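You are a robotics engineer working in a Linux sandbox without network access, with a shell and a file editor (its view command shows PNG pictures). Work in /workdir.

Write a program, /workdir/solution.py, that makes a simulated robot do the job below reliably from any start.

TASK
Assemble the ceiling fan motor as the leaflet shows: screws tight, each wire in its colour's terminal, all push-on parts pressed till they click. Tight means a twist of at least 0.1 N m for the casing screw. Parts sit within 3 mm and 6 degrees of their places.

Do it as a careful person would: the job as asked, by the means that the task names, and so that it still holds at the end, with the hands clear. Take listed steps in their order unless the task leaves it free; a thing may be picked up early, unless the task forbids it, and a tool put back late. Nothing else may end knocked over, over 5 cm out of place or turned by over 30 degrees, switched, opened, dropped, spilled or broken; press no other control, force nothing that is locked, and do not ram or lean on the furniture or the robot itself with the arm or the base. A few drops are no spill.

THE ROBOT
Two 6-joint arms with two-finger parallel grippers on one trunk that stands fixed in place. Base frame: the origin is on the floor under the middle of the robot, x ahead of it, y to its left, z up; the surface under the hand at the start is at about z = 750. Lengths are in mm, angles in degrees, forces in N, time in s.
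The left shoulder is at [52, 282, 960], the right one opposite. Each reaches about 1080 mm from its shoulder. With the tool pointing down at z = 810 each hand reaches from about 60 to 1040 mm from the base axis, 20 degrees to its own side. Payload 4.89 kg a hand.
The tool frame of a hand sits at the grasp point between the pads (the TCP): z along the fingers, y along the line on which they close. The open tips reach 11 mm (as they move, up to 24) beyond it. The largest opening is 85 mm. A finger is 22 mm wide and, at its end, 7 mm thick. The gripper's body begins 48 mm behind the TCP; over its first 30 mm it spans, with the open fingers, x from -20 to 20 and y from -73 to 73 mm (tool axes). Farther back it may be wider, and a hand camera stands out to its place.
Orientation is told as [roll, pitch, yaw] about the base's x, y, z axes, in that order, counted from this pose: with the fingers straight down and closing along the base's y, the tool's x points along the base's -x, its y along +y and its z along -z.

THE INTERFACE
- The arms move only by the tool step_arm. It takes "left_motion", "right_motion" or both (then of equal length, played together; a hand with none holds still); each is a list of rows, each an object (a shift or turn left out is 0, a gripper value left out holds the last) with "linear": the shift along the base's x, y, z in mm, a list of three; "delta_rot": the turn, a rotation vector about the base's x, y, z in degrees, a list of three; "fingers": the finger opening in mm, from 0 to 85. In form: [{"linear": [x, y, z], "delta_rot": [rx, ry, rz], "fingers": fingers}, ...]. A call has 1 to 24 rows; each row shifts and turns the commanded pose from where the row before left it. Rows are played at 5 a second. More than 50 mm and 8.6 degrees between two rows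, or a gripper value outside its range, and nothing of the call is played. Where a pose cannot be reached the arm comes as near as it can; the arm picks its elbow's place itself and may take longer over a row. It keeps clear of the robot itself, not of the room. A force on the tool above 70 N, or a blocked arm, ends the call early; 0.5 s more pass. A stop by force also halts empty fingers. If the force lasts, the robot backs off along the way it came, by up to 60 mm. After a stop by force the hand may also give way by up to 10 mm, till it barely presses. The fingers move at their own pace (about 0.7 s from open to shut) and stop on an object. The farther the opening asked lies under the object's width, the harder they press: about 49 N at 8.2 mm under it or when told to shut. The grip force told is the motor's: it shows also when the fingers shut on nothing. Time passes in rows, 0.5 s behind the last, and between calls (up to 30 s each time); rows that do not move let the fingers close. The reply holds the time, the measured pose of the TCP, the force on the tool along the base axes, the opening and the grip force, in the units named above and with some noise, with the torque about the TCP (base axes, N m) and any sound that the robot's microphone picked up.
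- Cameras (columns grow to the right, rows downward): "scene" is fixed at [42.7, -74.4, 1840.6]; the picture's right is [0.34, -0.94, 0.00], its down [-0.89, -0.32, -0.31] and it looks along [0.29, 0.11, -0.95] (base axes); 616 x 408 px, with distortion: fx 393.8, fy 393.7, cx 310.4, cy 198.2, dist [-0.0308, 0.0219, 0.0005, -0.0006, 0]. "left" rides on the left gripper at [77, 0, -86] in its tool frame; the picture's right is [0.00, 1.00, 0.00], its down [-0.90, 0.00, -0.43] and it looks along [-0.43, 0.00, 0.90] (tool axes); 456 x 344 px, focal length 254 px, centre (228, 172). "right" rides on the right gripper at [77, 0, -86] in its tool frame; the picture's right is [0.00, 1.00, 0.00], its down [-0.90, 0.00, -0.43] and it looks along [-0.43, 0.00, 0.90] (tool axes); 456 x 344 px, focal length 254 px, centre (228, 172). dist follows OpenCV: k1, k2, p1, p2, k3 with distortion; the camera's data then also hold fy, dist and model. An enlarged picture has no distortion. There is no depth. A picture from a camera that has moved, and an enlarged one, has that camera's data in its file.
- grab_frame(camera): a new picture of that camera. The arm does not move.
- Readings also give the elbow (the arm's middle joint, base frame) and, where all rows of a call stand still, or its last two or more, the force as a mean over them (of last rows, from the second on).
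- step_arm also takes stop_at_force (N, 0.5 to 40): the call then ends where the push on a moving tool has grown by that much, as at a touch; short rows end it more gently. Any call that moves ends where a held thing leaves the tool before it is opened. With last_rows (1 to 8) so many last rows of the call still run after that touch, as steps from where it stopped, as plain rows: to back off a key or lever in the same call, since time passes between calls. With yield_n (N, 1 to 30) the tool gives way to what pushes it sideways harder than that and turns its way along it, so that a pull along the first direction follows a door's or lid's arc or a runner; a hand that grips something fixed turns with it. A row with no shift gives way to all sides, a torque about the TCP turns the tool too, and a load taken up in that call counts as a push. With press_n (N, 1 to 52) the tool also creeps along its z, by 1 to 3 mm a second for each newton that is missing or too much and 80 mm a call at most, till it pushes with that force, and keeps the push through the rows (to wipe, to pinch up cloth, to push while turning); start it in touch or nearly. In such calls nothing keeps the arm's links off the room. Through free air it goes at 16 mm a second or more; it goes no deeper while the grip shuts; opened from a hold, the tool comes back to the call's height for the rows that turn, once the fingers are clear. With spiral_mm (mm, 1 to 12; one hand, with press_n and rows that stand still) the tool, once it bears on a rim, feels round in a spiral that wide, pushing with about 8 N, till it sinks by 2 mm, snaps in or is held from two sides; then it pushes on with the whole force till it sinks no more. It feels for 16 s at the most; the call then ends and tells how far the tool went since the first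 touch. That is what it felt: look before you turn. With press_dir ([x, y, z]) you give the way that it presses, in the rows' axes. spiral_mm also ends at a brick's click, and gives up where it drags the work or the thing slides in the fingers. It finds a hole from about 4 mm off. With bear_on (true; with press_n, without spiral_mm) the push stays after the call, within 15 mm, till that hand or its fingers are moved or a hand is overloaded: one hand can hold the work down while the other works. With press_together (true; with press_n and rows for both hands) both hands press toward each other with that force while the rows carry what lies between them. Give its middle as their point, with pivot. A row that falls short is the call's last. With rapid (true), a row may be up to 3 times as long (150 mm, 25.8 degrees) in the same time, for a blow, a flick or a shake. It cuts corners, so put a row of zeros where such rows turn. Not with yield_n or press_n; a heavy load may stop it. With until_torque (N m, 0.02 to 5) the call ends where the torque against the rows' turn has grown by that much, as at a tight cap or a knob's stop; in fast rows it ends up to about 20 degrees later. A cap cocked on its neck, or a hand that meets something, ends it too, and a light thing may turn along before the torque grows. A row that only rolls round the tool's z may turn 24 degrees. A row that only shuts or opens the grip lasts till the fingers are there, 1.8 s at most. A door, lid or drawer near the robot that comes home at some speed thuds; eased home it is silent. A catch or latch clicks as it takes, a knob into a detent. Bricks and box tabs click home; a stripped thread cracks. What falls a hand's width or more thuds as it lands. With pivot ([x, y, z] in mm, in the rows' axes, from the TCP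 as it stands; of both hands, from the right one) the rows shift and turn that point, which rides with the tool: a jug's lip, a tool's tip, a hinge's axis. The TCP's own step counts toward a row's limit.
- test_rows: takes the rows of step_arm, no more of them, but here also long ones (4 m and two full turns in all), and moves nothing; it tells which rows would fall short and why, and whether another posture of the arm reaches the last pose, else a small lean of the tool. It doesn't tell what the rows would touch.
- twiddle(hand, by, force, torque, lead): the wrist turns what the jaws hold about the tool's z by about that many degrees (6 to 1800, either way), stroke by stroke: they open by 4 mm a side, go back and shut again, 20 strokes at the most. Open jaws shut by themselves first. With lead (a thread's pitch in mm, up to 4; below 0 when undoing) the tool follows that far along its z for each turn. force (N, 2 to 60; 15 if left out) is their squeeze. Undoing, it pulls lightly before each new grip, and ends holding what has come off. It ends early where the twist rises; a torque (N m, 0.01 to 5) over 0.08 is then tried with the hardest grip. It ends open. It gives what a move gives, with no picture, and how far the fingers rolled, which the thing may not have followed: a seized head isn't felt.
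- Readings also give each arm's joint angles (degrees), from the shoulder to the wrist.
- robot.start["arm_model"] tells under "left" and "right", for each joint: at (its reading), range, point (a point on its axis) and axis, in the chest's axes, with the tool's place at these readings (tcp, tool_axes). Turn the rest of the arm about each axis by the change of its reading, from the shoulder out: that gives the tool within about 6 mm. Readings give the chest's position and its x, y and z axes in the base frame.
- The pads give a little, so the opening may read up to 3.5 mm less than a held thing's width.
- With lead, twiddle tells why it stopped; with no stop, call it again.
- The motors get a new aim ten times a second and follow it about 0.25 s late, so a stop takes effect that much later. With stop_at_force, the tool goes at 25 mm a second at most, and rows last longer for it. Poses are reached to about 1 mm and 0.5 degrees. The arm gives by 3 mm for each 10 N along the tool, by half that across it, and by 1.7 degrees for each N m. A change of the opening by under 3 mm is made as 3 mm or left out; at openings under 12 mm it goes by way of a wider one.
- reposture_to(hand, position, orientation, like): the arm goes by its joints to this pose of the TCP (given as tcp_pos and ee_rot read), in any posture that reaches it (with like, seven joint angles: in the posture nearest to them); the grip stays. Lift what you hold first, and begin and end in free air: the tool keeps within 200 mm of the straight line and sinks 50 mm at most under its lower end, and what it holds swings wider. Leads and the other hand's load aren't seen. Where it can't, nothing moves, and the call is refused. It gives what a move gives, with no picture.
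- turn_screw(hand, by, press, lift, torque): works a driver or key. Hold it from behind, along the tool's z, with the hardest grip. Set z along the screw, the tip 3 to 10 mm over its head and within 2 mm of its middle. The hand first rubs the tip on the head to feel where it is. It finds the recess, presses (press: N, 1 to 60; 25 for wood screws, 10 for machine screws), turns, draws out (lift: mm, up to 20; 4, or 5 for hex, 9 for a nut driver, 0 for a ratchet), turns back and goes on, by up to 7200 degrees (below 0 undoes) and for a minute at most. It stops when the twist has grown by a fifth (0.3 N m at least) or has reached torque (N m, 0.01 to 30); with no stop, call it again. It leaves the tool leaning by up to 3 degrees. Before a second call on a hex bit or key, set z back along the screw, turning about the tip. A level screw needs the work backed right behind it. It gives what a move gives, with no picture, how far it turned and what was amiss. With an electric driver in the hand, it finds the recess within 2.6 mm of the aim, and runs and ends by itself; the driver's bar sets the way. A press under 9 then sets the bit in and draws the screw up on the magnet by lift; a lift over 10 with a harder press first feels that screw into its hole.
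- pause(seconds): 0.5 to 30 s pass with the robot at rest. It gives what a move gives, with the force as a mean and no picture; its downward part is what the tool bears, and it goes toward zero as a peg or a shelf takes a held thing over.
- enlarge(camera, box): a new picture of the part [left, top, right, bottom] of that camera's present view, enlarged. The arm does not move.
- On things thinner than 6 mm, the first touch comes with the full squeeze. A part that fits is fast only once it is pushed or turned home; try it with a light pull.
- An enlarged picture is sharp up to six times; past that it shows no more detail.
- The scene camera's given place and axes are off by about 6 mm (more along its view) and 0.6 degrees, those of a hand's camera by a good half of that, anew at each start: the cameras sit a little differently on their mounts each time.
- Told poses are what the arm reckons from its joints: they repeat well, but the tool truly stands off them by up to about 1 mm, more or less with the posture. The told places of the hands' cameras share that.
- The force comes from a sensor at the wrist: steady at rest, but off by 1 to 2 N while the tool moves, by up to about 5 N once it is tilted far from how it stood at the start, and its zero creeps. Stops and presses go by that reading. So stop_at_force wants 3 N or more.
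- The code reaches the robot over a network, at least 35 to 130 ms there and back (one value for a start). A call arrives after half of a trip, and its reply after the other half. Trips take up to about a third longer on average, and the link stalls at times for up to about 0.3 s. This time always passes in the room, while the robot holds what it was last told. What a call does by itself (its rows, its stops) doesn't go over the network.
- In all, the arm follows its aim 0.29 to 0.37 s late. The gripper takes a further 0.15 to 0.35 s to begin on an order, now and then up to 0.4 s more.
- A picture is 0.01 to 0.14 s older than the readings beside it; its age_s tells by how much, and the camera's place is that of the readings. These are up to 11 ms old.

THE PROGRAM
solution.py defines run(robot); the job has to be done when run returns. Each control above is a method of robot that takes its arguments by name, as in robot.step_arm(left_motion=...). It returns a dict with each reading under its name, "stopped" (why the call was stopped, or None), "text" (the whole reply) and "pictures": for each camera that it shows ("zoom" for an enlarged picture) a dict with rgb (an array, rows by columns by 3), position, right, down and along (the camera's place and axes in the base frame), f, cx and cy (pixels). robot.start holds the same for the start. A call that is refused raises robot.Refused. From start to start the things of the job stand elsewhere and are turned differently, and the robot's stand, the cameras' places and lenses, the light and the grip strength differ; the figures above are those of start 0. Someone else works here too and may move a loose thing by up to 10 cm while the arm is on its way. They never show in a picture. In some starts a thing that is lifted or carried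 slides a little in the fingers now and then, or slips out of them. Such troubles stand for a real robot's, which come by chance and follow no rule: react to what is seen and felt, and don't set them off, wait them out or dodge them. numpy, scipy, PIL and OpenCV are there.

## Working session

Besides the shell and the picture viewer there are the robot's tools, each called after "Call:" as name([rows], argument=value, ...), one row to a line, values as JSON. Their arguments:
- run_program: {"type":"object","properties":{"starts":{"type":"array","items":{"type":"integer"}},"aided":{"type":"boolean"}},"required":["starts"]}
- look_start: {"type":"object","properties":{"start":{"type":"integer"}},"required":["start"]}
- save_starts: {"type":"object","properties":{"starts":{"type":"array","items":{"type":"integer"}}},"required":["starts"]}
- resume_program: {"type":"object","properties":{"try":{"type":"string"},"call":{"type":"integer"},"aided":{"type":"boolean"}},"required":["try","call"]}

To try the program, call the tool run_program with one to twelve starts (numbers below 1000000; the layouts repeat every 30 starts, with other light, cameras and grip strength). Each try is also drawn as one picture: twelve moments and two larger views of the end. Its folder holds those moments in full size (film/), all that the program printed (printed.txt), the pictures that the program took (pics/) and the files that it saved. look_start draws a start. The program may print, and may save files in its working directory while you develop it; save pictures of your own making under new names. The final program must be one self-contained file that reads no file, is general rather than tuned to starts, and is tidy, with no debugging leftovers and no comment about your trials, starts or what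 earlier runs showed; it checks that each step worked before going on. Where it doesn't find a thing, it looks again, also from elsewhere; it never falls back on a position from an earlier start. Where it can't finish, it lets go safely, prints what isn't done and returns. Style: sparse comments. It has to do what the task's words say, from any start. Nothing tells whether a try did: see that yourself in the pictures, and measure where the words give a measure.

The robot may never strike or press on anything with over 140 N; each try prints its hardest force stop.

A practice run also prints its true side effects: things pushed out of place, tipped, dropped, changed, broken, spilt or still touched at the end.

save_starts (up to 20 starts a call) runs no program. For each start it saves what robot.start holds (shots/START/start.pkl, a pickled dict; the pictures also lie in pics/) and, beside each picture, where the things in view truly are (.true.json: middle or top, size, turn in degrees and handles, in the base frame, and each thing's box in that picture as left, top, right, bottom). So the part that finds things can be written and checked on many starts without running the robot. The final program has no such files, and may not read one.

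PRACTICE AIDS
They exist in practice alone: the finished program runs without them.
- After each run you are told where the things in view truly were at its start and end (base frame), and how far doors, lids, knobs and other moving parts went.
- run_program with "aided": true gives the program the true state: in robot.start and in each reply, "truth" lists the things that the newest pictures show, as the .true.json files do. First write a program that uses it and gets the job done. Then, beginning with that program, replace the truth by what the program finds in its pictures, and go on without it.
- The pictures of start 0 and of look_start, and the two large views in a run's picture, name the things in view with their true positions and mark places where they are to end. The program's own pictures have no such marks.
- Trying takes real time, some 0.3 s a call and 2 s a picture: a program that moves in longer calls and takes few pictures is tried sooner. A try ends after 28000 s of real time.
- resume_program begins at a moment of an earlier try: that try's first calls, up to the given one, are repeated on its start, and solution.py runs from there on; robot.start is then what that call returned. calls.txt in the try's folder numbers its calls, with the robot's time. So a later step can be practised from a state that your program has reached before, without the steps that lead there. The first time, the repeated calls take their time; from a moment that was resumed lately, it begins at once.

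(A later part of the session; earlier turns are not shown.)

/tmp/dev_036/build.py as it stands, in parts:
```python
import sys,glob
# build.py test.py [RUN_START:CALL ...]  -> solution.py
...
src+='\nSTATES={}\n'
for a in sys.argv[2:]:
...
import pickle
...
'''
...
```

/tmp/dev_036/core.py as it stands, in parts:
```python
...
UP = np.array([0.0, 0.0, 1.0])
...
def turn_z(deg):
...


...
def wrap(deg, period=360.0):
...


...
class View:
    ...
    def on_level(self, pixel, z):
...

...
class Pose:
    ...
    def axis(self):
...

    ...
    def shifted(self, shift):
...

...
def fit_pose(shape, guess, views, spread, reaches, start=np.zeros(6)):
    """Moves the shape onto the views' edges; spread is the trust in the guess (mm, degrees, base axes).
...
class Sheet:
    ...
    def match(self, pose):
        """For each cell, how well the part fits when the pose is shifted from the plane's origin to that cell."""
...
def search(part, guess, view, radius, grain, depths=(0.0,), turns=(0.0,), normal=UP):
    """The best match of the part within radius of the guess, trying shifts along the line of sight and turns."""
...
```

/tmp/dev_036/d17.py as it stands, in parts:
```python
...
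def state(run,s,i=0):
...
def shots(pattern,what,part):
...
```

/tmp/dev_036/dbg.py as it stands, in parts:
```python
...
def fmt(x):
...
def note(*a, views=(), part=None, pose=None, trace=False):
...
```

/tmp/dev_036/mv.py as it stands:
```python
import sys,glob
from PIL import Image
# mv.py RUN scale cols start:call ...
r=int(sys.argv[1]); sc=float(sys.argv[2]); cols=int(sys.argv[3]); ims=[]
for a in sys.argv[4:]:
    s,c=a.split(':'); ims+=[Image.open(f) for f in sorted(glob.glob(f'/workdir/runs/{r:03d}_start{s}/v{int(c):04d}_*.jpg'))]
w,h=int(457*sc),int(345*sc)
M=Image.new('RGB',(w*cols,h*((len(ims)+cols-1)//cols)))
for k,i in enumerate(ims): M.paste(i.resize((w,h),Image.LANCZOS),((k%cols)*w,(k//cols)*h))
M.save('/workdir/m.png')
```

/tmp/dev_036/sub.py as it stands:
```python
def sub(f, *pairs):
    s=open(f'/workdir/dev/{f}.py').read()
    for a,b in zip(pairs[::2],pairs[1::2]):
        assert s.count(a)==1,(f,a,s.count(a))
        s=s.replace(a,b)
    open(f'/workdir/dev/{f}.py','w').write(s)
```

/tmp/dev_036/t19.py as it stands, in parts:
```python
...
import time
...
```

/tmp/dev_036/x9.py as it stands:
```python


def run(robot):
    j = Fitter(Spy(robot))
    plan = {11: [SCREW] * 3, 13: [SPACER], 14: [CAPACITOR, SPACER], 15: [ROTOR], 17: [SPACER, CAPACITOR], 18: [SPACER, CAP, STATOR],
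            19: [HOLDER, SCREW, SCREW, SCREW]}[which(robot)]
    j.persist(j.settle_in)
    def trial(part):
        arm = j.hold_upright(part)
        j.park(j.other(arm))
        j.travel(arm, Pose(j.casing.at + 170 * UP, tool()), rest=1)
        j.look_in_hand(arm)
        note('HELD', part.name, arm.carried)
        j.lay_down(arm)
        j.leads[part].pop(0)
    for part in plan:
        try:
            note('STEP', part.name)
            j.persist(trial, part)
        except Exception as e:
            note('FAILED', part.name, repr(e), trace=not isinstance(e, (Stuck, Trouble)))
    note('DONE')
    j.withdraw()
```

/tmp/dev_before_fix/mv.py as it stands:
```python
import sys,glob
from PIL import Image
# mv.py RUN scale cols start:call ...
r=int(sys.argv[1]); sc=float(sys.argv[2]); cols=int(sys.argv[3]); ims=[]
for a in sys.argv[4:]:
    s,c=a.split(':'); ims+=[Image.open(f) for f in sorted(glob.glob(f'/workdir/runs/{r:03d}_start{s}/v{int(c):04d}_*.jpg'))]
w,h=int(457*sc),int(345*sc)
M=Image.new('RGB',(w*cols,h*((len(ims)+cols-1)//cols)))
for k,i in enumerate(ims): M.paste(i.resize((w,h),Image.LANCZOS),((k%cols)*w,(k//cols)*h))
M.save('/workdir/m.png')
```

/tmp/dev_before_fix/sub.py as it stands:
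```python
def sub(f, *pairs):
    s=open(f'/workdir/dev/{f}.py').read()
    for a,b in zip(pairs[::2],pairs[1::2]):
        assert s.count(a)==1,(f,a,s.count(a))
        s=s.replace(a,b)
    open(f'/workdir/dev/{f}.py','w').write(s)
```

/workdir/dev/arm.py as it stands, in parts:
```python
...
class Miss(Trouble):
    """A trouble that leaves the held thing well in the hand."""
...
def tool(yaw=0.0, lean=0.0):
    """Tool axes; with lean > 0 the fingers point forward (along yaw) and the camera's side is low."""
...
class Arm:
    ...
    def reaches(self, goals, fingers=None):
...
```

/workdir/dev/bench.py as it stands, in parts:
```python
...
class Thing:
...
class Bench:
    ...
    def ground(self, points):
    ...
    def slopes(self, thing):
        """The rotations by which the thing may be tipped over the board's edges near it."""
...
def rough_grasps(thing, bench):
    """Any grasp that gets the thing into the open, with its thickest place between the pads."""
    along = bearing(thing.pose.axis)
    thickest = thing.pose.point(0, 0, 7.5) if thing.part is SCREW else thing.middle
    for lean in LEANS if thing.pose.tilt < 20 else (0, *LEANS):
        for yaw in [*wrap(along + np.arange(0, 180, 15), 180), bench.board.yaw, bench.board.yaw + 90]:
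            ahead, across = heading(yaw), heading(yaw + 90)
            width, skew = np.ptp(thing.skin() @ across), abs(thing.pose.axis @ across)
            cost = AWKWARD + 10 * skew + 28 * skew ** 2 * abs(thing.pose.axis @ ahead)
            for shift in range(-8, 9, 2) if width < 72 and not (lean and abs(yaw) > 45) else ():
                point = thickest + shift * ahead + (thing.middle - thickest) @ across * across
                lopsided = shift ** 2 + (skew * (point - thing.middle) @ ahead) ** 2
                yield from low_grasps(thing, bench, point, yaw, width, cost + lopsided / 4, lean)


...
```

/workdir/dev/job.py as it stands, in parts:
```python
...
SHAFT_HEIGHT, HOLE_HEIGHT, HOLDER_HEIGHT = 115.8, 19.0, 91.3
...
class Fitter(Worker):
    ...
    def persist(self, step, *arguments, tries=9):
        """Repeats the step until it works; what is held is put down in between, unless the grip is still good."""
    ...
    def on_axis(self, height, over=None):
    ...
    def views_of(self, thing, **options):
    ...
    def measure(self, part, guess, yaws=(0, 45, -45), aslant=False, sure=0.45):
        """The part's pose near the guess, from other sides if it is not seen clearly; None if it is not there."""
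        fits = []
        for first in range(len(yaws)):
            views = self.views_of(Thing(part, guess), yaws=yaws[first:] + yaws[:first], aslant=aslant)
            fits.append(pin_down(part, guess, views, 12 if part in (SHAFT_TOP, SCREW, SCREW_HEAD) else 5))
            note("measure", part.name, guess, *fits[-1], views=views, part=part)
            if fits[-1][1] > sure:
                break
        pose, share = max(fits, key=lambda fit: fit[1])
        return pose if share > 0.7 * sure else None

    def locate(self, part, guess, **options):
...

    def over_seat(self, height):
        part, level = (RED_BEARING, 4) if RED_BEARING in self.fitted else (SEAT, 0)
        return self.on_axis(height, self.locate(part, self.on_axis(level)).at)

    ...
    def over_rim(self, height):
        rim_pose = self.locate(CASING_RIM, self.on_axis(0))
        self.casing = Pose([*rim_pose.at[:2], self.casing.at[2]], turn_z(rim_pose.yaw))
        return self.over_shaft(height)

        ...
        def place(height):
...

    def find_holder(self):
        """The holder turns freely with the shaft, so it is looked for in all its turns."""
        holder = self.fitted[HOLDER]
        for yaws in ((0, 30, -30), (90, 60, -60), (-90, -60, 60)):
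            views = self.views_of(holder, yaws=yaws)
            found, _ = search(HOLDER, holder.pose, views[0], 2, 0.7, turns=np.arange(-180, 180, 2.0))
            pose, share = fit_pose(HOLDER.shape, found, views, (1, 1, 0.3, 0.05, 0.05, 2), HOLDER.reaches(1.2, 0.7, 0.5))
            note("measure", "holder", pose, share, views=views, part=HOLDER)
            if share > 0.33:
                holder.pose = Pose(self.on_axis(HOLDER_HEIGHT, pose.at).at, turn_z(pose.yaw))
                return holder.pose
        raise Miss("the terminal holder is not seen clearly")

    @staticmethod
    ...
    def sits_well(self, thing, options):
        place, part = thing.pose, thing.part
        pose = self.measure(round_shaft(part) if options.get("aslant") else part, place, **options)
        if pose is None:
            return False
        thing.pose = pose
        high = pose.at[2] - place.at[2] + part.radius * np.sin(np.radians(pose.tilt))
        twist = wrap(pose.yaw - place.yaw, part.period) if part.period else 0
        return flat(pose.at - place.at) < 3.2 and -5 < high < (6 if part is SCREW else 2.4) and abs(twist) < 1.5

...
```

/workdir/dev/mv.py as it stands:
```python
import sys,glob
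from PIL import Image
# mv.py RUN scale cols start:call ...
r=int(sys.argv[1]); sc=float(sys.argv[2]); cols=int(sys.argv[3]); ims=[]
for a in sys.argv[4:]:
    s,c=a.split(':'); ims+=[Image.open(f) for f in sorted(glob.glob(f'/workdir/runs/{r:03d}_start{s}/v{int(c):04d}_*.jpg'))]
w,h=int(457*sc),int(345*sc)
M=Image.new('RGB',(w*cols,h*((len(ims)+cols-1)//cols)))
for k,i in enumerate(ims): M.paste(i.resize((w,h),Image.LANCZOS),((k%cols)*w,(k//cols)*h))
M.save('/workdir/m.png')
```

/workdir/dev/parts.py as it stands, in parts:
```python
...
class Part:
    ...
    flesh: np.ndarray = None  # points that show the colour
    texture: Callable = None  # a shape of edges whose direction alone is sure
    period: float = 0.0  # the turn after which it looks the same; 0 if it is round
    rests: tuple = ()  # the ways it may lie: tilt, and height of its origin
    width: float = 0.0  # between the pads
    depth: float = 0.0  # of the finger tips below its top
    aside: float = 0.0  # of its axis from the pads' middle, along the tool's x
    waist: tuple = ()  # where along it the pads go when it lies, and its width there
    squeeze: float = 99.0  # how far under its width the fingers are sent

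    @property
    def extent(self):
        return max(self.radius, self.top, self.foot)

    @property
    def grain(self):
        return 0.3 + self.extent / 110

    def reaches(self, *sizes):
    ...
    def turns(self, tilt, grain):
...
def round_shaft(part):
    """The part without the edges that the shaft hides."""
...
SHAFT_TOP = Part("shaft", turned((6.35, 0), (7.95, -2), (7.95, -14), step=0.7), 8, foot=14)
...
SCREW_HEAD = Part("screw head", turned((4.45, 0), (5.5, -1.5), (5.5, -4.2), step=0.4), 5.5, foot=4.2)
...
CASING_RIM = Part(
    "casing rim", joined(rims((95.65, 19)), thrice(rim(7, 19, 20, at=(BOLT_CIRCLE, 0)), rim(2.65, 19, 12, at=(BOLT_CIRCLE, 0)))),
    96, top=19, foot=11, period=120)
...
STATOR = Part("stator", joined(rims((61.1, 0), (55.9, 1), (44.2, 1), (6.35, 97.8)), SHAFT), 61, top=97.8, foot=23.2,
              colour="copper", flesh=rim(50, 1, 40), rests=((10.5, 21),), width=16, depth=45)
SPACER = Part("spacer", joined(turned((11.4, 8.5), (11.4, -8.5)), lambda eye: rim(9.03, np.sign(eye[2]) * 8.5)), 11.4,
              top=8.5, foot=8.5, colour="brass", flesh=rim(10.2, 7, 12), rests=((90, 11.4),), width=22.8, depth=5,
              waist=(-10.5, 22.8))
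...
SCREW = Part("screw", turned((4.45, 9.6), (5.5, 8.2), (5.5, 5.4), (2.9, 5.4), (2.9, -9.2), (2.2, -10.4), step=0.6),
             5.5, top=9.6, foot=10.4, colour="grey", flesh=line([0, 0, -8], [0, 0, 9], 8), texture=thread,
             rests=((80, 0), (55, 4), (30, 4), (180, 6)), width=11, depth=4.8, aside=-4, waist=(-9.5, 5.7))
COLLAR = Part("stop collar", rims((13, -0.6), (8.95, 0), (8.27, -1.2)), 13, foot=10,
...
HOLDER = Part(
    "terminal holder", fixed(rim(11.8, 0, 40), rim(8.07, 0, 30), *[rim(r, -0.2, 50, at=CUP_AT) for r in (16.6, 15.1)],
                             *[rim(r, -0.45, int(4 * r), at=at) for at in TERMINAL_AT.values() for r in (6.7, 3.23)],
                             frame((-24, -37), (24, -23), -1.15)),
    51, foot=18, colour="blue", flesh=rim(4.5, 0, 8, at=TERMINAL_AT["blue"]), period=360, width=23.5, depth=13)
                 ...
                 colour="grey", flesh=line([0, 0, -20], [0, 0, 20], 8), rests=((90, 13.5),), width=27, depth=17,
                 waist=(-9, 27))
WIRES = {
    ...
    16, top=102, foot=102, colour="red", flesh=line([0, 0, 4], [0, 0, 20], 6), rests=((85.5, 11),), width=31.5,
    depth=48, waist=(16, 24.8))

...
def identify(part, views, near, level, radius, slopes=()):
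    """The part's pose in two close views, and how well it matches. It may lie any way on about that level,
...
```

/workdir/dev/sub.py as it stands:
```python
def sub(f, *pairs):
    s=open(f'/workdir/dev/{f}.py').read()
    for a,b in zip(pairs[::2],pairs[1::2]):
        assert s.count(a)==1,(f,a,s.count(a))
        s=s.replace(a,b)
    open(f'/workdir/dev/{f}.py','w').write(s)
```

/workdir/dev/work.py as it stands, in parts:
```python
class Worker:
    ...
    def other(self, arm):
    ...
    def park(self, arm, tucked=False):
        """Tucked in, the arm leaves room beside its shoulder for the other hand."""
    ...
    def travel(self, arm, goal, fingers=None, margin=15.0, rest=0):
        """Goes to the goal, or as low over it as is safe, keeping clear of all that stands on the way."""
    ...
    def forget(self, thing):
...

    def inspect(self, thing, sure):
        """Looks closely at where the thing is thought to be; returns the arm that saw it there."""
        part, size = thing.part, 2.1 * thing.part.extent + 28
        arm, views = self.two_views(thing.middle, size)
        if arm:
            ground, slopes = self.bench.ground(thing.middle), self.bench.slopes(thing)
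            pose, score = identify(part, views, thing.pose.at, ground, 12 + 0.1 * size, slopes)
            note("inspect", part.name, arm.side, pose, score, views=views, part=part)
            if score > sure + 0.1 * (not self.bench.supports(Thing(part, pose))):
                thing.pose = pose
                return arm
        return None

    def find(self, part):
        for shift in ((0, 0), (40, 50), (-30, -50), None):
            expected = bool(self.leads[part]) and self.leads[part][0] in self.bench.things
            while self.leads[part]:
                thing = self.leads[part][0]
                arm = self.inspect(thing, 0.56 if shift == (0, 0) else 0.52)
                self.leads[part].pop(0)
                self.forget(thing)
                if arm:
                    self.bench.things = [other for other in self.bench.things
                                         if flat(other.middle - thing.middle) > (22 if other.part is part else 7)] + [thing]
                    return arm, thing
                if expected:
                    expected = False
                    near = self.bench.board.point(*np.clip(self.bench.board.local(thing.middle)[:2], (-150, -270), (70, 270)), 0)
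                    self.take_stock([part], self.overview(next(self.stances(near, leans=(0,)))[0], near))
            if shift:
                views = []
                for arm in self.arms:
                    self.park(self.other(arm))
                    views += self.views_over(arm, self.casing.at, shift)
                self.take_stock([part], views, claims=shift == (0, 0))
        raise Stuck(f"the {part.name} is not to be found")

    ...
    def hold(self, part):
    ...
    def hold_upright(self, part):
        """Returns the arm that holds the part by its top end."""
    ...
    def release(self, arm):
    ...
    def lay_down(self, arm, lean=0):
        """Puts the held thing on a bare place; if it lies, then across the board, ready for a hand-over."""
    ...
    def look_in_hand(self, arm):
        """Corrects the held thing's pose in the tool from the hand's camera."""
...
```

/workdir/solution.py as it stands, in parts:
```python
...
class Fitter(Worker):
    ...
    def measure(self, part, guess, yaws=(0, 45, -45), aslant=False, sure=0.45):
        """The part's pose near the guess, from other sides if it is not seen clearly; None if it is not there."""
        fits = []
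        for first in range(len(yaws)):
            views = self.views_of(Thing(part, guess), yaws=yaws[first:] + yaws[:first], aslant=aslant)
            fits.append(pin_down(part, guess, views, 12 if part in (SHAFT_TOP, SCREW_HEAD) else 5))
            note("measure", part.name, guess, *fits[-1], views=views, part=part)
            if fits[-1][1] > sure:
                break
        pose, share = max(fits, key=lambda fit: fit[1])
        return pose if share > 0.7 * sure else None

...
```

```bash
cd /workdir && python3 - <<'EOF'
exec(open('dev/sub.py').read())
sub('job',
'12 if part in (SHAFT_TOP, SCREW, SCREW_HEAD) else 5','12 if part in (SHAFT_TOP, SCREW_HEAD) else 5',
'''        rim_pose = self.locate(CASING_RIM, self.on_axis(0))
        self.casing = Pose([*rim_pose.at[:2], self.casing.at[2]], turn_z(rim_pose.yaw))
''','''        pose = self.locate_turned(Thing(CASING_RIM, self.on_axis(0)))
        self.casing = Pose(pose.at, turn_z(wrap(pose.yaw, 120)))
''',
'''    def find_holder(self):
        """The holder turns freely with the shaft, so it is looked for in all its turns."""
        holder = self.fitted[HOLDER]
        for yaws in ((0, 30, -30), (90, 60, -60), (-90, -60, 60)):
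            views = self.views_of(holder, yaws=yaws)
            found, _ = search(HOLDER, holder.pose, views[0], 2, 0.7, turns=np.arange(-180, 180, 2.0))
            pose, share = fit_pose(HOLDER.shape, found, views, (1, 1, 0.3, 0.05, 0.05, 2), HOLDER.reaches(1.2, 0.7, 0.5))
            note("measure", "holder", pose, share, views=views, part=HOLDER)
            if share > 0.33:
                holder.pose = Pose(self.on_axis(HOLDER_HEIGHT, pose.at).at, turn_z(pose.yaw))
                return holder.pose
        raise Miss("the terminal holder is not seen clearly")
''','''    def find_holder(self):
        holder = self.fitted[HOLDER]
        holder.pose = self.locate_turned(Thing(HOLDER, self.on_axis(HOLDER_HEIGHT, holder.pose.at)))
        return holder.pose
''',
'''    def over_seat(self''','''    def locate_turned(self, thing):
        """The pose of a thing that may have turned any way round the motor's axis."""
        part = thing.part
        for yaws in ((0, 30, -30), (90, 60, -60), (-90, -60, 60)):
            views = self.views_of(thing, yaws=yaws)
            found, _ = search(part, thing.pose, views[0], 3, part.grain, turns=part.turns(0, 0.8 * part.grain))
            pose, share = fit_pose(part.shape, found, views, (1, 1, 0.3, 0.05, 0.05, 2), part.reaches(1.2, 0.7, 0.5))
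            note("measure", part.name, pose, share, views=views, part=part)
            if share > 0.33:
                return Pose([*pose.at[:2], thing.pose.at[2]], turn_z(pose.yaw))
        raise Miss(f"the {part.name} is not seen clearly")

    def over_seat(self''',
'''        pose = self.measure(round_shaft(part) if options.get("aslant") else part, place, **options)
        if pose is None:
            return False
        thing.pose = pose
''','''        shown = {SCREW: SCREW_HEAD, SPACER: round_shaft(SPACER)}.get(part, part)
        pose = self.measure(shown, place.shifted((part.top - shown.top) * UP), **options)
        if pose is None:
            return False
        thing.pose = pose = pose.shifted((shown.top - part.top) * UP)
''',
'-5 < high < (6 if part is SCREW else 2.4)','-3.5 < high < 2.4')
EOF
cat > dev/t24.py <<'EOF'
import re,glob,collections,numpy as np,sys
D=collections.defaultdict(list); S=collections.defaultdict(list)
for lg in sorted(glob.glob(f'/workdir/runs/{sys.argv[1]}*/log.txt')):
    for l in open(lg):
        m=re.match(r'#\d+ t\d+ (measure|in hand) ([a-z ]+) <([-\d.]+),([-\d.]+),([-\d.]+) .*?> <([-\d.]+),([-\d.]+),([-\d.]+) t([\d.]+).*> ([\d.]+)',l)
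        if m:
            v=np.array(m.groups()[2:],float); D[m[1]+' '+m[2]].append((np.hypot(*(v[3:5]-v[:2])),v[5]-v[2],v[6],v[7]))
        m=re.match(r'#\d+ t\d+ (inspect [a-z ]+) (left|right) <.*> ([\d.]+)',l) or re.match(r'#\d+ t\d+ (measure (terminal )?holder) <.*> ([\d.]+)',l) or re.match(r'#\d+ t\d+ ((bit)) .* ([\d.]+)$',l)
        if m: S[m[1]].append(float(m[3]))
for k,v in sorted(D.items()):
    v=np.array(v); P=lambda c:np.percentile(v[:,c],[0,10,50,90,100]).round(2 if c==3 else 1)
    print(k,len(v),'lat',P(0)[2:],'dz',P(1),'share',P(3)[:3])
for k,v in sorted(S.items()): print(k,len(v),np.percentile(v,[0,10,25,50,90]).round(2))
EOF
python3 dev/t24.py '03[26]'
```

```text
in hand black wire 7 lat [0.4 0.6 0.7] dz [-0.4 -0.2  0.2  0.7  0.8] share [0.6  0.62 0.92]
in hand blue bearing 16 lat [0.3 0.6 0.6] dz [-0.8 -0.6 -0.1  0.4  0.9] share [0.95 0.96 0.97]
in hand blue wire 7 lat [0.2 0.6 0.6] dz [0.  0.2 0.5 0.6 0.6] share [0.72 0.83 0.92]
in hand capacitor 14 lat [0.7 1.4 1.6] dz [-0.6 -0.2  0.7  0.9  1. ] share [0.8  0.86 0.9 ]
in hand red bearing 20 lat [0.4 0.9 0.9] dz [-0.5 -0.3  0.   0.2  0.5] share [0.95 0.95 0.96]
in hand red wire 7 lat [0.4 0.6 0.8] dz [-0.5 -0.4  0.   0.4  0.4] share [0.76 0.8  0.88]
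in hand rotor 23 lat [0.6 1.1 3.4] dz [-3.9 -0.4  0.   0.5  0.6] share [0.7  0.77 0.84]
in hand rubber cap 7 lat [0.8 1.1 1.1] dz [0.3 0.5 0.8 1.1 1.4] share [0.7  0.72 0.76]
in hand screw 74 lat [0.4 0.9 1.8] dz [-3.9 -0.9 -0.1  0.7  1.3] share [0.76 0.79 0.84]
in hand screwdriver 23 lat [0.5 1.  1.2] dz [-1.  -0.7  0.3  1.4  1.9] share [0.55 0.66 0.72]
in hand spacer 20 lat [0.6 1.1 1.1] dz [-1.1 -0.7 -0.3  0.2  0.6] share [0.88 0.9  0.95]
in hand stator 19 lat [0.5 1.  1.7] dz [-0.5 -0.4  0.   1.4  3.8] share [0.63 0.66 0.75]
in hand stop collar 8 lat [0.4 0.6 0.9] dz [-0.6 -0.4 -0.1  0.   0.1] share [0.88 0.89 0.92]
in hand terminal holder 8 lat [0.5 1.  1.1] dz [-0.7 -0.6 -0.2  0.1  0.1] share [0.7  0.72 0.76]
in hand upper casing 16 lat [0.4 0.9 1.2] dz [-0.3 -0.2  0.1  0.4  1.2] share [0.69 0.7  0.72]
measure bearing seat 20 lat [0.3 0.7 0.8] dz [-1.1 -0.7 -0.4  0.   0.2] share [0.82 0.92 0.96]
measure casing rim 16 lat [0.4 1.1 3.7] dz [-0.7 -0.7 -0.1  0.2  0.4] share [0.51 0.74 0.78]
measure red bearing 49 lat [0.6 1.1 3.4] dz [-1.1 -0.9 -0.4  0.   0.9] share [0.62 0.92 0.94]
measure rotor 20 lat [0.7 1.  5.1] dz [-0.5 -0.4 -0.1  0.1  0.2] share [0.47 0.64 0.78]
measure screw 39 lat [1.1 2.5 4.6] dz [-6.8 -5.4 -2.   0.8 14.8] share [0.46 0.53 0.62]
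measure screw head 24 lat [1.7 3.  4.6] dz [-5.1 -4.5 -1.1  1.5  2.7] share [0.58 0.6  0.66]
measure screw hole 92 lat [0.6 3.5 5.4] dz [-14.   -5.    0.8   2.4   4.4] share [0.3  0.58 0.72]
measure shaft 94 lat [0.3 1.3 2.2] dz [-1.1 -0.7 -0.2  0.3  0.9] share [0.68 0.73 0.82]
measure spacer 16 lat [0.5 0.7 0.7] dz [-1.5 -0.9 -0.2  0.2  0.2] share [0.86 0.9  0.92]
measure stator 19 lat [0.2 0.6 0.8] dz [-1.  -0.4 -0.1  0.3  0.5] share [0.63 0.66 0.75]
measure upper casing 16 lat [0.5 1.  1.1] dz [-0.9 -0.6 -0.2  0.2  0.5] share [0.68 0.7  0.72]
bit 37 [0.46 0.51 0.53 0.54 0.56]
inspect black wire 7 [0.76 0.78 0.8  0.81 0.83]
inspect blue bearing 17 [0.88 0.91 0.92 0.94 0.96]
inspect blue wire 7 [0.76 0.77 0.77 0.79 0.81]
inspect capacitor 17 [0.59 0.73 0.74 0.79 0.83]
inspect red bearing 20 [0.73 0.87 0.92 0.95 0.97]
inspect red wire 8 [0.41 0.59 0.78 0.82 0.83]
inspect rotor 49 [0.07 0.14 0.16 0.59 0.91]
inspect rubber cap 7 [0.74 0.82 0.87 0.87 0.9 ]
inspect screw 132 [0.04 0.32 0.38 0.68 0.79]
inspect screwdriver 24 [0.06 0.59 0.64 0.66 0.74]
inspect spacer 73 [0.07 0.33 0.39 0.49 0.84]
inspect stator 19 [0.56 0.6  0.68 0.72 0.78]
inspect stop collar 8 [0.79 0.79 0.81 0.82 0.9 ]
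inspect terminal holder 8 [0.7  0.75 0.77 0.78 0.84]
inspect upper casing 16 [0.81 0.82 0.83 0.84 0.86]
measure holder 51 [0.38 0.54 0.57 0.65 0.82]
```

```bash
cd /workdir && grep -E "inspect (stator|screwdriver|capacitor|red wire)" runs/03[26]*/log.txt | awk '{print $NF, $0}' | sort -n | head -14 | cut -c1-140; grep -E "measure (rotor|holder)" runs/03[26]*/log.txt | awk '{print $NF, $0}' | sort -n | head -6 | cut -c1-170; grep -E "measure screw hole" runs/03[26]*/log.txt | grep -v "start4[35]" | awk '{print $NF, $0}' | sort -n | head -8 | cut -c1-170
```

```text
0.06 runs/032_start12/log.txt:#614 t1608 inspect screwdriver right <456.6,-268.8,759.1 t84.8 b-48 y-48.5> 0.06
0.41 runs/036_start44/log.txt:#864 t1992 inspect red wire right <405.0,-437.5,784.2 t92.3 b12 y12.3> 0.41
0.56 runs/032_start10/log.txt:#134 t197 inspect stator right <303.4,-245.3,791.1 t0.1 b163 y0.0> 0.56
0.56 runs/036_start49/log.txt:#476 t766 inspect screwdriver right <494.3,-358.0,773.9 t84.4 b17 y20.5> 0.56
0.59 runs/036_start44/log.txt:#823 t1913 inspect capacitor right <470.7,-260.3,774.5 t90.4 b90 y89.0> 0.59
0.59 runs/036_start49/log.txt:#485 t779 inspect screwdriver right <493.9,-357.5,775.6 t85.5 b16 y14.2> 0.59
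0.60 runs/032_start12/log.txt:#624 t1622 inspect screwdriver right <383.5,-196.3,770.4 t81.2 b133 y129.5> 0.60
0.60 runs/036_start41/log.txt:#130 t196 inspect stator right <454.2,-245.0,791.6 t0.3 b177 y-0.0> 0.60
0.60 runs/036_start44/log.txt:#131 t197 inspect stator right <304.4,-245.1,791.1 t0.2 b-175 y0.0> 0.60
0.62 runs/032_start12/log.txt:#635 t1645 inspect screwdriver right <381.4,-195.5,776.6 t85.8 b132 y140.7> 0.62
0.62 runs/036_start49/log.txt:#689 t1745 inspect screwdriver right <479.3,-391.3,775.9 t85.7 b0 y2.9> 0.62
0.64 runs/036_start45/log.txt:#843 t1618 inspect screwdriver right <431.4,-293.4,771.8 t85.1 b-2 y0.7> 0.64
0.65 runs/036_start44/log.txt:#707 t1732 inspect screwdriver right <382.4,-443.2,771.4 t84.4 b-1 y-10.8> 0.65
0.65 runs/036_start47/log.txt:#783 t1776 inspect screwdriver right <382.0,-396.5,771.9 t84.6 b-0 y-0.1> 0.65
0.38 runs/036_start44/log.txt:#1008 t2224 measure holder <414.0,-41.7,864.2 t0.0 b-111 y-0.6> 0.38
0.46 runs/036_start44/log.txt:#993 t2199 measure holder <414.6,-41.6,864.2 t0.0 b-70 y-4.0> 0.46
0.46 runs/036_start47/log.txt:#1064 t2233 measure holder <415.6,9.3,864.3 t0.0 b121 y-0.0> 0.46
0.47 runs/032_start15/log.txt:#145 t221 measure rotor <464.6,110.5,795.7 t0.0 b-0 y-0.1> <469.6,109.3,795.7 t2.2 b89 y-0.1> 0.47
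0.53 runs/032_start10/log.txt:#890 t2088 measure holder <415.4,-41.0,865.2 t0.0 b110 y-1.7> 0.53
0.53 runs/036_start48/log.txt:#980 t2106 measure holder <415.9,9.7,864.0 t0.0 b-92 y-2.0> 0.53
0.30 runs/032_start16/log.txt:#463 t785 measure screw hole <651.4,10.0,792.9 t0.0 b0 y0.1> <652.2,9.9,793.2 t0.6 b-81 y0.1> 0.30
0.39 runs/032_start16/log.txt:#457 t780 measure screw hole <651.4,10.0,792.9 t0.0 b0 y0.1> <651.9,7.8,790.4 t0.1 b146 y0.1> 0.39
0.46 runs/032_start16/log.txt:#408 t682 measure screw hole <651.4,10.0,792.9 t0.0 b0 y0.1> <650.0,6.9,783.2 t0.3 b120 y0.1> 0.46
0.48 runs/032_start16/log.txt:#396 t658 measure screw hole <651.4,10.0,792.9 t0.0 b0 y0.1> <649.5,7.2,783.3 t0.4 b92 y0.1> 0.48
0.50 runs/032_start16/log.txt:#333 t526 measure screw hole <651.4,10.0,792.9 t0.0 b0 y0.1> <651.0,7.8,794.9 t0.8 b-111 y0.1> 0.50
0.50 runs/032_start16/log.txt:#390 t653 measure screw hole <651.4,10.0,792.9 t0.0 b0 y0.1> <650.1,6.4,781.5 t0.1 b59 y0.1> 0.50
0.54 runs/032_start16/log.txt:#469 t790 measure screw hole <651.4,10.0,792.9 t0.0 b0 y0.1> <651.5,6.3,787.0 t0.3 b117 y0.1> 0.54
0.60 runs/032_start11/log.txt:#268 t414 measure screw hole <651.2,-40.5,792.6 t0.0 b-0 y-0.1> <651.5,-41.6,795.1 t1.9 b-99 y-0.1> 0.60
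```

```bash
cd /workdir && python3 dev/mv.py 36 0.9 4 44:131 49:476 44:823 44:1008 49:689 47:1064
```

```text
(no output)
```

View /workdir/m.png

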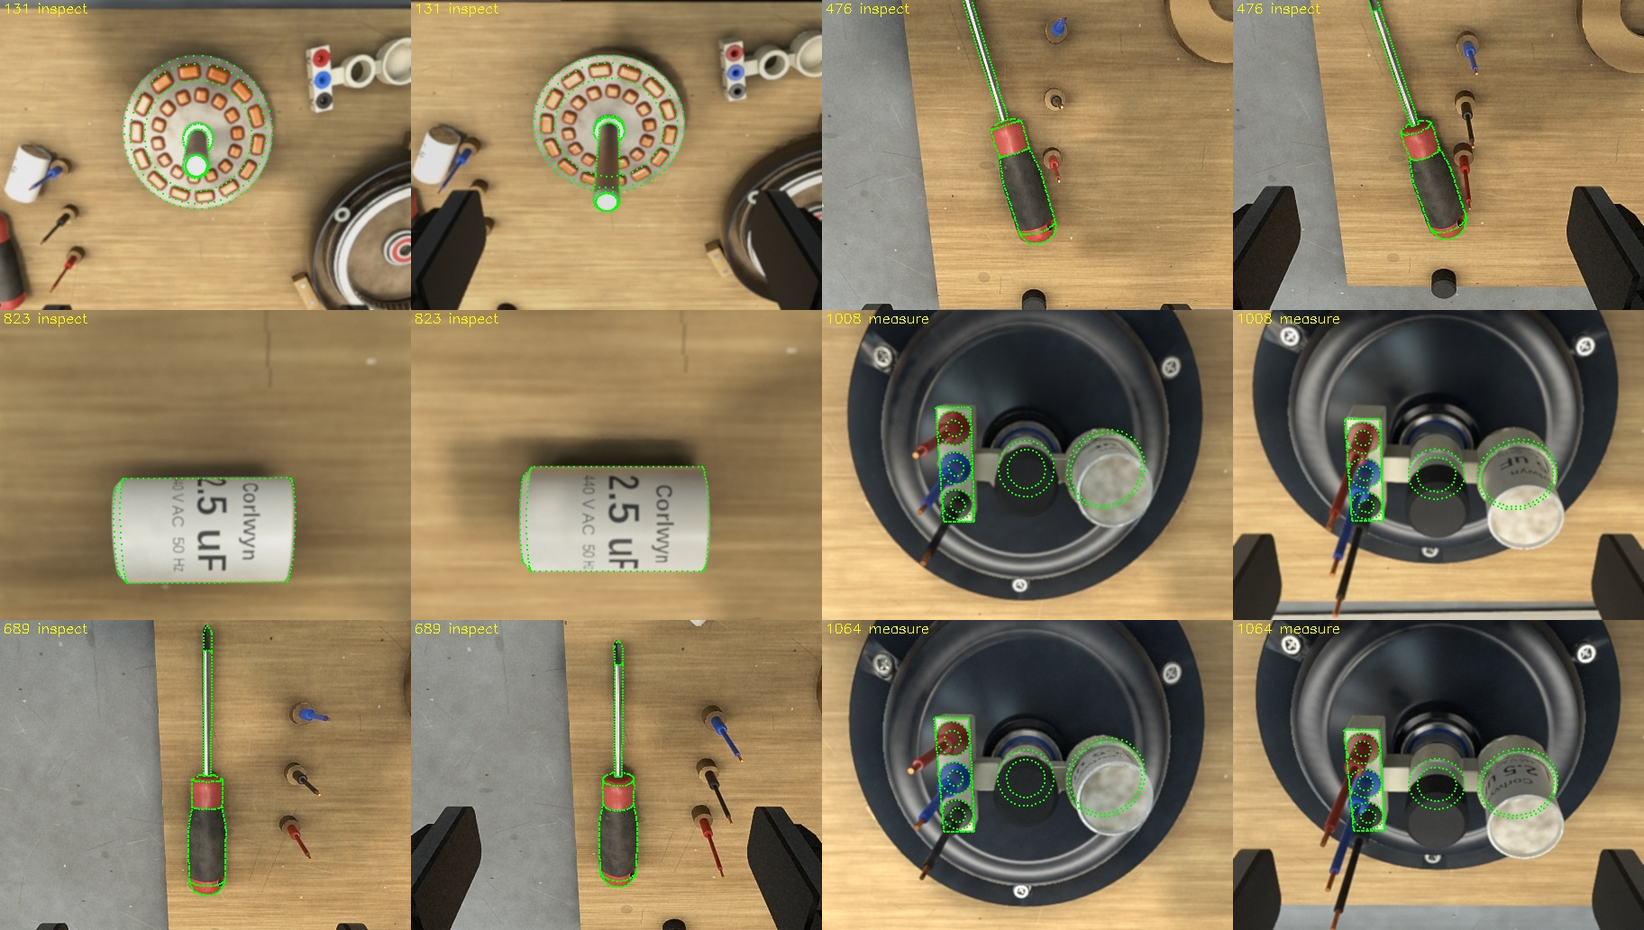

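```bash
cd /workdir && python3 - <<'EOF'
exec(open('dev/sub.py').read())
sub('parts',
'''    squeeze: float = 99.0  # how far under its width the fingers are sent
''','''    squeeze: float = 99.0  # how far under its width the fingers are sent
    sure: float = 0.56  # the likeness from which on it counts as found
''',
'rests=((10.5, 21),), width=16, depth=45)','rests=((10.5, 21),), width=16, depth=45, sure=0.44)',
'waist=(-9, 27))','waist=(-9, 27), sure=0.5)',
'waist=(16, 24.8))','waist=(16, 24.8), sure=0.44)')
sub('work',
'def inspect(self, thing, sure):','def inspect(self, thing, leeway):',
'if score > sure + 0.1','if score > part.sure - leeway + 0.1',
'self.inspect(thing, 0.56 if shift == (0, 0) else 0.52)','self.inspect(thing, 0 if shift == (0, 0) else 0.04)')
sub('job','if share > 0.33:','if share > 0.3:')
EOF
cat > dev/t25.py <<'EOF'
exec(open('/workdir/dev/d17.py').read())
import re
from multiprocessing import Pool
D=list(shots('036_*','inspect','screw [lr]'))
def one(i):
    d=D[i]; j=state(36,int(d['file'].split('/')[3][9:]))
    l=[l for l in open(d['file'].rsplit('/',1)[0]+'/log.txt') if l.startswith('#%d '%int(d['file'][-8:-4])) and 'inspect' in l][0]
    v=d['views'][0]; g=j.bench.ground(d['pose'].at); near=v.on_level(v.size/2,g+3)
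    p,s=identify(SCREW,d['views'],near,g,17,j.bench.slopes(Thing(SCREW,Pose(near))))
    return round(s,2),float(l.split()[-1]),d['file'][-12:-4],fmt(p)
with Pool(2) as P: R=P.map(one,range(len(D)))
print([(float(a),b) for a,b,*_ in sorted(R)])
for r in sorted(R):
    if r[0]>0.42 and not re.search(r' t(7[89]|8[012])\.',r[3]): print(*r)
EOF
export OMP_NUM_THREADS=1; time python3 dev/t25.py
```

```text
[(0.04, 0.04), (0.05, 0.04), (0.05, 0.04), (0.08, 0.08), (0.22, 0.27), (0.25, 0.21), (0.26, 0.33), (0.27, 0.31), (0.28, 0.31), (0.28, 0.32), (0.29, 0.32), (0.29, 0.32), (0.29, 0.32), (0.29, 0.34), (0.3, 0.31), (0.3, 0.31), (0.3, 0.32), (0.3, 0.35), (0.31, 0.3), (0.31, 0.32), (0.31, 0.32), (0.34, 0.33), (0.34, 0.34), (0.34, 0.37), (0.35, 0.33), (0.35, 0.34), (0.36, 0.36), (0.36, 0.38), (0.36, 0.44), (0.37, 0.37), (0.37, 0.37), (0.37, 0.38), (0.43, 0.37), (0.44, 0.44), (0.44, 0.44), (0.45, 0.43), (0.46, 0.34), (0.47, 0.49), (0.47, 0.49), (0.48, 0.48), (0.49, 0.48), (0.5, 0.52), (0.5, 0.53), (0.5, 0.54), (0.5, 0.55), (0.51, 0.54), (0.53, 0.53), (0.53, 0.55), (0.53, 0.58), (0.61, 0.58), (0.68, 0.6), (0.68, 0.65), (0.69, 0.67), (0.7, 0.69), (0.71, 0.63), (0.71, 0.66), (0.73, 0.64), (0.74, 0.68), (0.75, 0.68), (0.76, 0.69), (0.77, 0.73), (0.78, 0.69), (0.78, 0.7), (0.78, 0.71), (0.78, 0.71), (0.79, 0.72), (0.8, 0.7), (0.81, 0.7), (0.81, 0.71), (0.81, 0.72), (0.81, 0.73), (0.81, 0.73), (0.81, 0.74), (0.82, 0.69), (0.82, 0.72), (0.82, 0.74), (0.82, 0.74), (0.82, 0.75), (0.83, 0.71), (0.83, 0.72), (0.83, 0.72), (0.83, 0.73), (0.84, 0.75), (0.84, 0.8), (0.85, 0.73), (0.86, 0.75), (0.86, 0.77), (0.86, 0.79), (0.87, 0.65), (0.87, 0.74), (0.87, 0.74), (0.88, 0.67), (0.88, 0.77), (0.88, 0.83), (0.88, 0.85), (0.89, 0.67), (0.89, 0.68), (0.89, 0.69), (0.89, 0.85), (0.89, 0.86), (0.9, 0.85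), (0.91, 0.69)]
0.43 0.37 43/d0844 <587.6,-75.8,764.0 t58.0 b-161 y-159.6>
0.44 0.44 43/d0552 <358.1,259.6,776.1 t26.7 b15 y19.5>
0.44 0.44 43/d0699 <363.4,266.8,771.8 t47.8 b-81 y-76.4>
0.45 0.43 43/d0736 <353.3,1.2,761.5 t28.4 b167 y155.5>
0.46 0.34 43/d0885 <558.9,-302.2,796.5 t93.4 b-89 y0.5>
0.47 0.49 43/d0684 <377.1,11.2,765.7 t28.4 b-56 y-65.8>
0.47 0.49 43/d0752 <743.6,-142.5,787.9 t85.3 b-20 y-19.9>
0.48 0.48 43/d0583 <358.6,261.2,776.3 t25.6 b5 y0.3>
0.49 0.48 43/d0838 <556.5,-82.4,772.7 t57.3 b-154 y-155.1>
0.5 0.52 43/d0832 <555.0,-97.0,773.0 t32.2 b-104 y-99.1>
0.5 0.53 43/d0667 <376.2,11.5,772.6 t2.0 b28 y-0.0>
0.5 0.54 43/d0908 <553.7,-103.1,767.6 t4.1 b-53 y-0.0>
0.5 0.55 43/d0730 <378.4,11.6,775.6 t25.8 b-171 y-158.0>
0.51 0.54 43/d0817 <555.8,-105.2,772.0 t24.3 b168 y158.3>
0.53 0.53 43/d0747 <724.0,-117.1,790.1 t1.2 b-91 y-0.0>
0.53 0.55 43/d0826 <556.1,-105.5,771.0 t25.0 b163 y159.0>
0.53 0.58 43/d0798 <377.4,12.1,771.4 t2.3 b-91 y0.0>
0.77 0.73 69/d0302 <355.3,118.2,760.1 t31.2 b53 y56.7>
0.78 0.71 69/d0362 <355.3,118.2,760.2 t31.0 b54 y35.1>
0.79 0.72 69/d0338 <355.4,118.1,759.5 t31.2 b55 y73.3>
0.81 0.7 43/d0277 <479.0,315.6,766.7 t77.6 b58 y63.4>
0.81 0.72 69/d0326 <355.1,118.1,760.6 t31.2 b54 y76.3>
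0.81 0.73 69/d0314 <355.2,118.2,760.0 t31.2 b54 y72.9>
0.81 0.74 69/d0350 <355.0,118.0,760.9 t31.3 b54 y69.4>
0.84 0.8 49/d0325 <313.9,328.5,764.2 t90.4 b-179 y1.2>
0.87 0.65 41/d0332 <354.3,-255.6,758.8 t179.6 b83 y161.2>
0.88 0.67 41/d0341 <354.2,-255.7,759.3 t179.6 b69 y133.5>
0.89 0.67 41/d0389 <354.1,-255.6,759.4 t179.9 b37 y70.5>
0.89 0.68 41/d0377 <354.5,-255.6,758.7 t179.8 b-66 y-144.6>
0.89 0.69 41/d0353 <354.3,-255.5,759.6 t179.8 b-49 y-101.0>
0.91 0.69 41/d0365 <354.3,-255.5,758.5 t180.0 b81 y154.6>
real	2m26.045s
user	4m28.519s
sys	0m16.284s
```

```bash
cd /workdir && python3 - <<'EOF'
exec(open('dev/sub.py').read())
sub('parts','aside=-4, waist=(-9.5, 5.7))','aside=-4, waist=(-9.5, 5.7), sure=0.58)')
s=open('dev/x9.py').read()
a=s.index('    plan = '); b=s.index('    j.persist(j.settle_in)')
s=s[:a]+'    plan = [SCREW] * 3\n'+s[b:]
s=s.replace('''        arm = j.hold_upright(part)
        j.park(j.other(arm))
        j.travel(arm, Pose(j.casing.at + 170 * UP, tool()), rest=1)
        j.look_in_hand(arm)
        note('HELD', part.name, arm.carried)
        j.lay_down(arm)
        j.leads[part].pop(0)
''','''        arm = j.hold(part)
        j.park(j.other(arm))
        j.travel(arm, Pose(j.casing.at + [45, 0, 60], tool()), rest=1)
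        j.look_in_hand(arm)
        note('HELD', part.name, arm.carried)
        j.forget(j.release(arm))
''')
open('dev/x9.py','w').write(s)
EOF
python3 dev/t19.py && python3 dev/build.py x9.py
```

```text
[('terminal holder', '<405.5,-64.4,780.5 t0.0 b0 y10.0>'), ('screw', '<341.8,-116.9,754.7 t79.0 b-71 y-71.0>')] <563.8,10.0,762.5 t0.0 b0 y0.0> [-222.2,-126.5,-7.9]
46 screw 271 1.1
    [338.8,-108.1,775.6] -71 0 26 True True 12 3.0
    [338.8,-108.1,775.6] 109 0 28 True True 12 3.0
    [340.2,-116.5,775.4] 0 0 126 False True 34 7.6
    [342.2,-116.5,775.4] 0 0 128 False True 34 5.6
    [344.2,-116.4,777.7] 4 -30 117 False True 34 10.5
    [348.9,-116.0,776.1] 4 -45 126 False True 34 7.2
[('terminal holder', '<405.5,-64.4,780.5 t0.0 b0 y10.0>'), ('screw', '<348.2,-109.2,754.1 t79.8 b-6 y-6.0>')] <563.8,10.0,762.5 t0.0 b0 y0.0> [-216.0,-119.1,-8.5]
46 screw 71 0.4
    [338.9,-108.2,775.6] -6 0 6 True True 18 7.2
    [338.9,-108.2,775.6] -6 0 11 True True 12 7.5
    [347.5,-109.2,775.6] 0 0 533 False True 24 0.3
    [347.5,-109.2,775.6] 0 0 539 False True 18 0.3
    [352.2,-109.2,777.9] 0 -30 124 False True 24 4.6
    [357.0,-109.2,776.3] 0 -45 270 False True 24 1.5
[('screw', '<344.6,-244.1,753.5 t82.8 b-64 y-64.0>')] <563.6,-40.1,762.3 t0.0 b0 y0.1> [-219.5,-203.3,-8.9]
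41 screw 199 0.8
    [343.9,-243.7,775.2] 0 0 138 False True 34 4.0
    [341.9,-243.7,775.2] 0 0 138 False True 34 6.0
    [339.9,-243.8,775.2] 0 0 142 False True 34 8.0
    [343.9,-243.7,775.2] 0 0 144 False True 28 4.0
    [346.4,-243.7,777.5] 0 -30 123 False True 34 10.1
    [353.1,-243.7,775.9] 0 -45 135 False True 34 4.8
[('stop collar', '<414.1,158.8,772.7 t0.0 b0 y0.0>'), ('screw', '<425.1,109.8,762.7 t80.0 b-13 y-13.3>'), ('screw', '<355.3,118.2,760.1 t31.2 b53 y53.0>')] <563.2,9.7,762.7 t0.0 b0 y0.1> [-207.9,108.6,-3.0]
69 screw 702 2.2
    [357.6,121.3,787.9] 53 0 102 False True 22 21.3
    [356.4,119.7,787.9] 53 0 103 False True 22 21.3
    [358.8,122.9,787.9] 53 0 103 False True 22 21.2
    [358.3,120.5,787.9] 38 0 103 False True 25 18.5
    [360.4,122.1,790.1] 38 -30 103 False True 25 16.3
    [365.7,126.3,788.5] 38 -45 103 False True 25 14.9
[('screw', '<275.3,-24.0,765.8 t80.4 b103 y103.0>')] <413.7,-40.1,762.0 t0.0 b0 y0.3> [-138.3,16.4,3.8]
44 screw 496 2.2
    [277.7,-24.4,786.8] 0 0 131 False True 34 5.5
    [277.3,-23.9,786.9] 13 0 132 False True 27 4.5
    [275.4,-24.4,786.9] 13 0 132 False True 27 3.7
    [277.4,-24.5,786.8] -2 0 132 False True 34 5.2
    [279.8,-23.4,789.1] 13 -30 136 False True 27 3.1
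```

```bash
cd /workdir && python3 - <<'EOF'
exec(open('dev/sub.py').read())
sub('bench','range(-8, 9, 2)','range(-12, 13, 2)')
EOF
python3 dev/build.py x9.py
```

```text
(no output)
```

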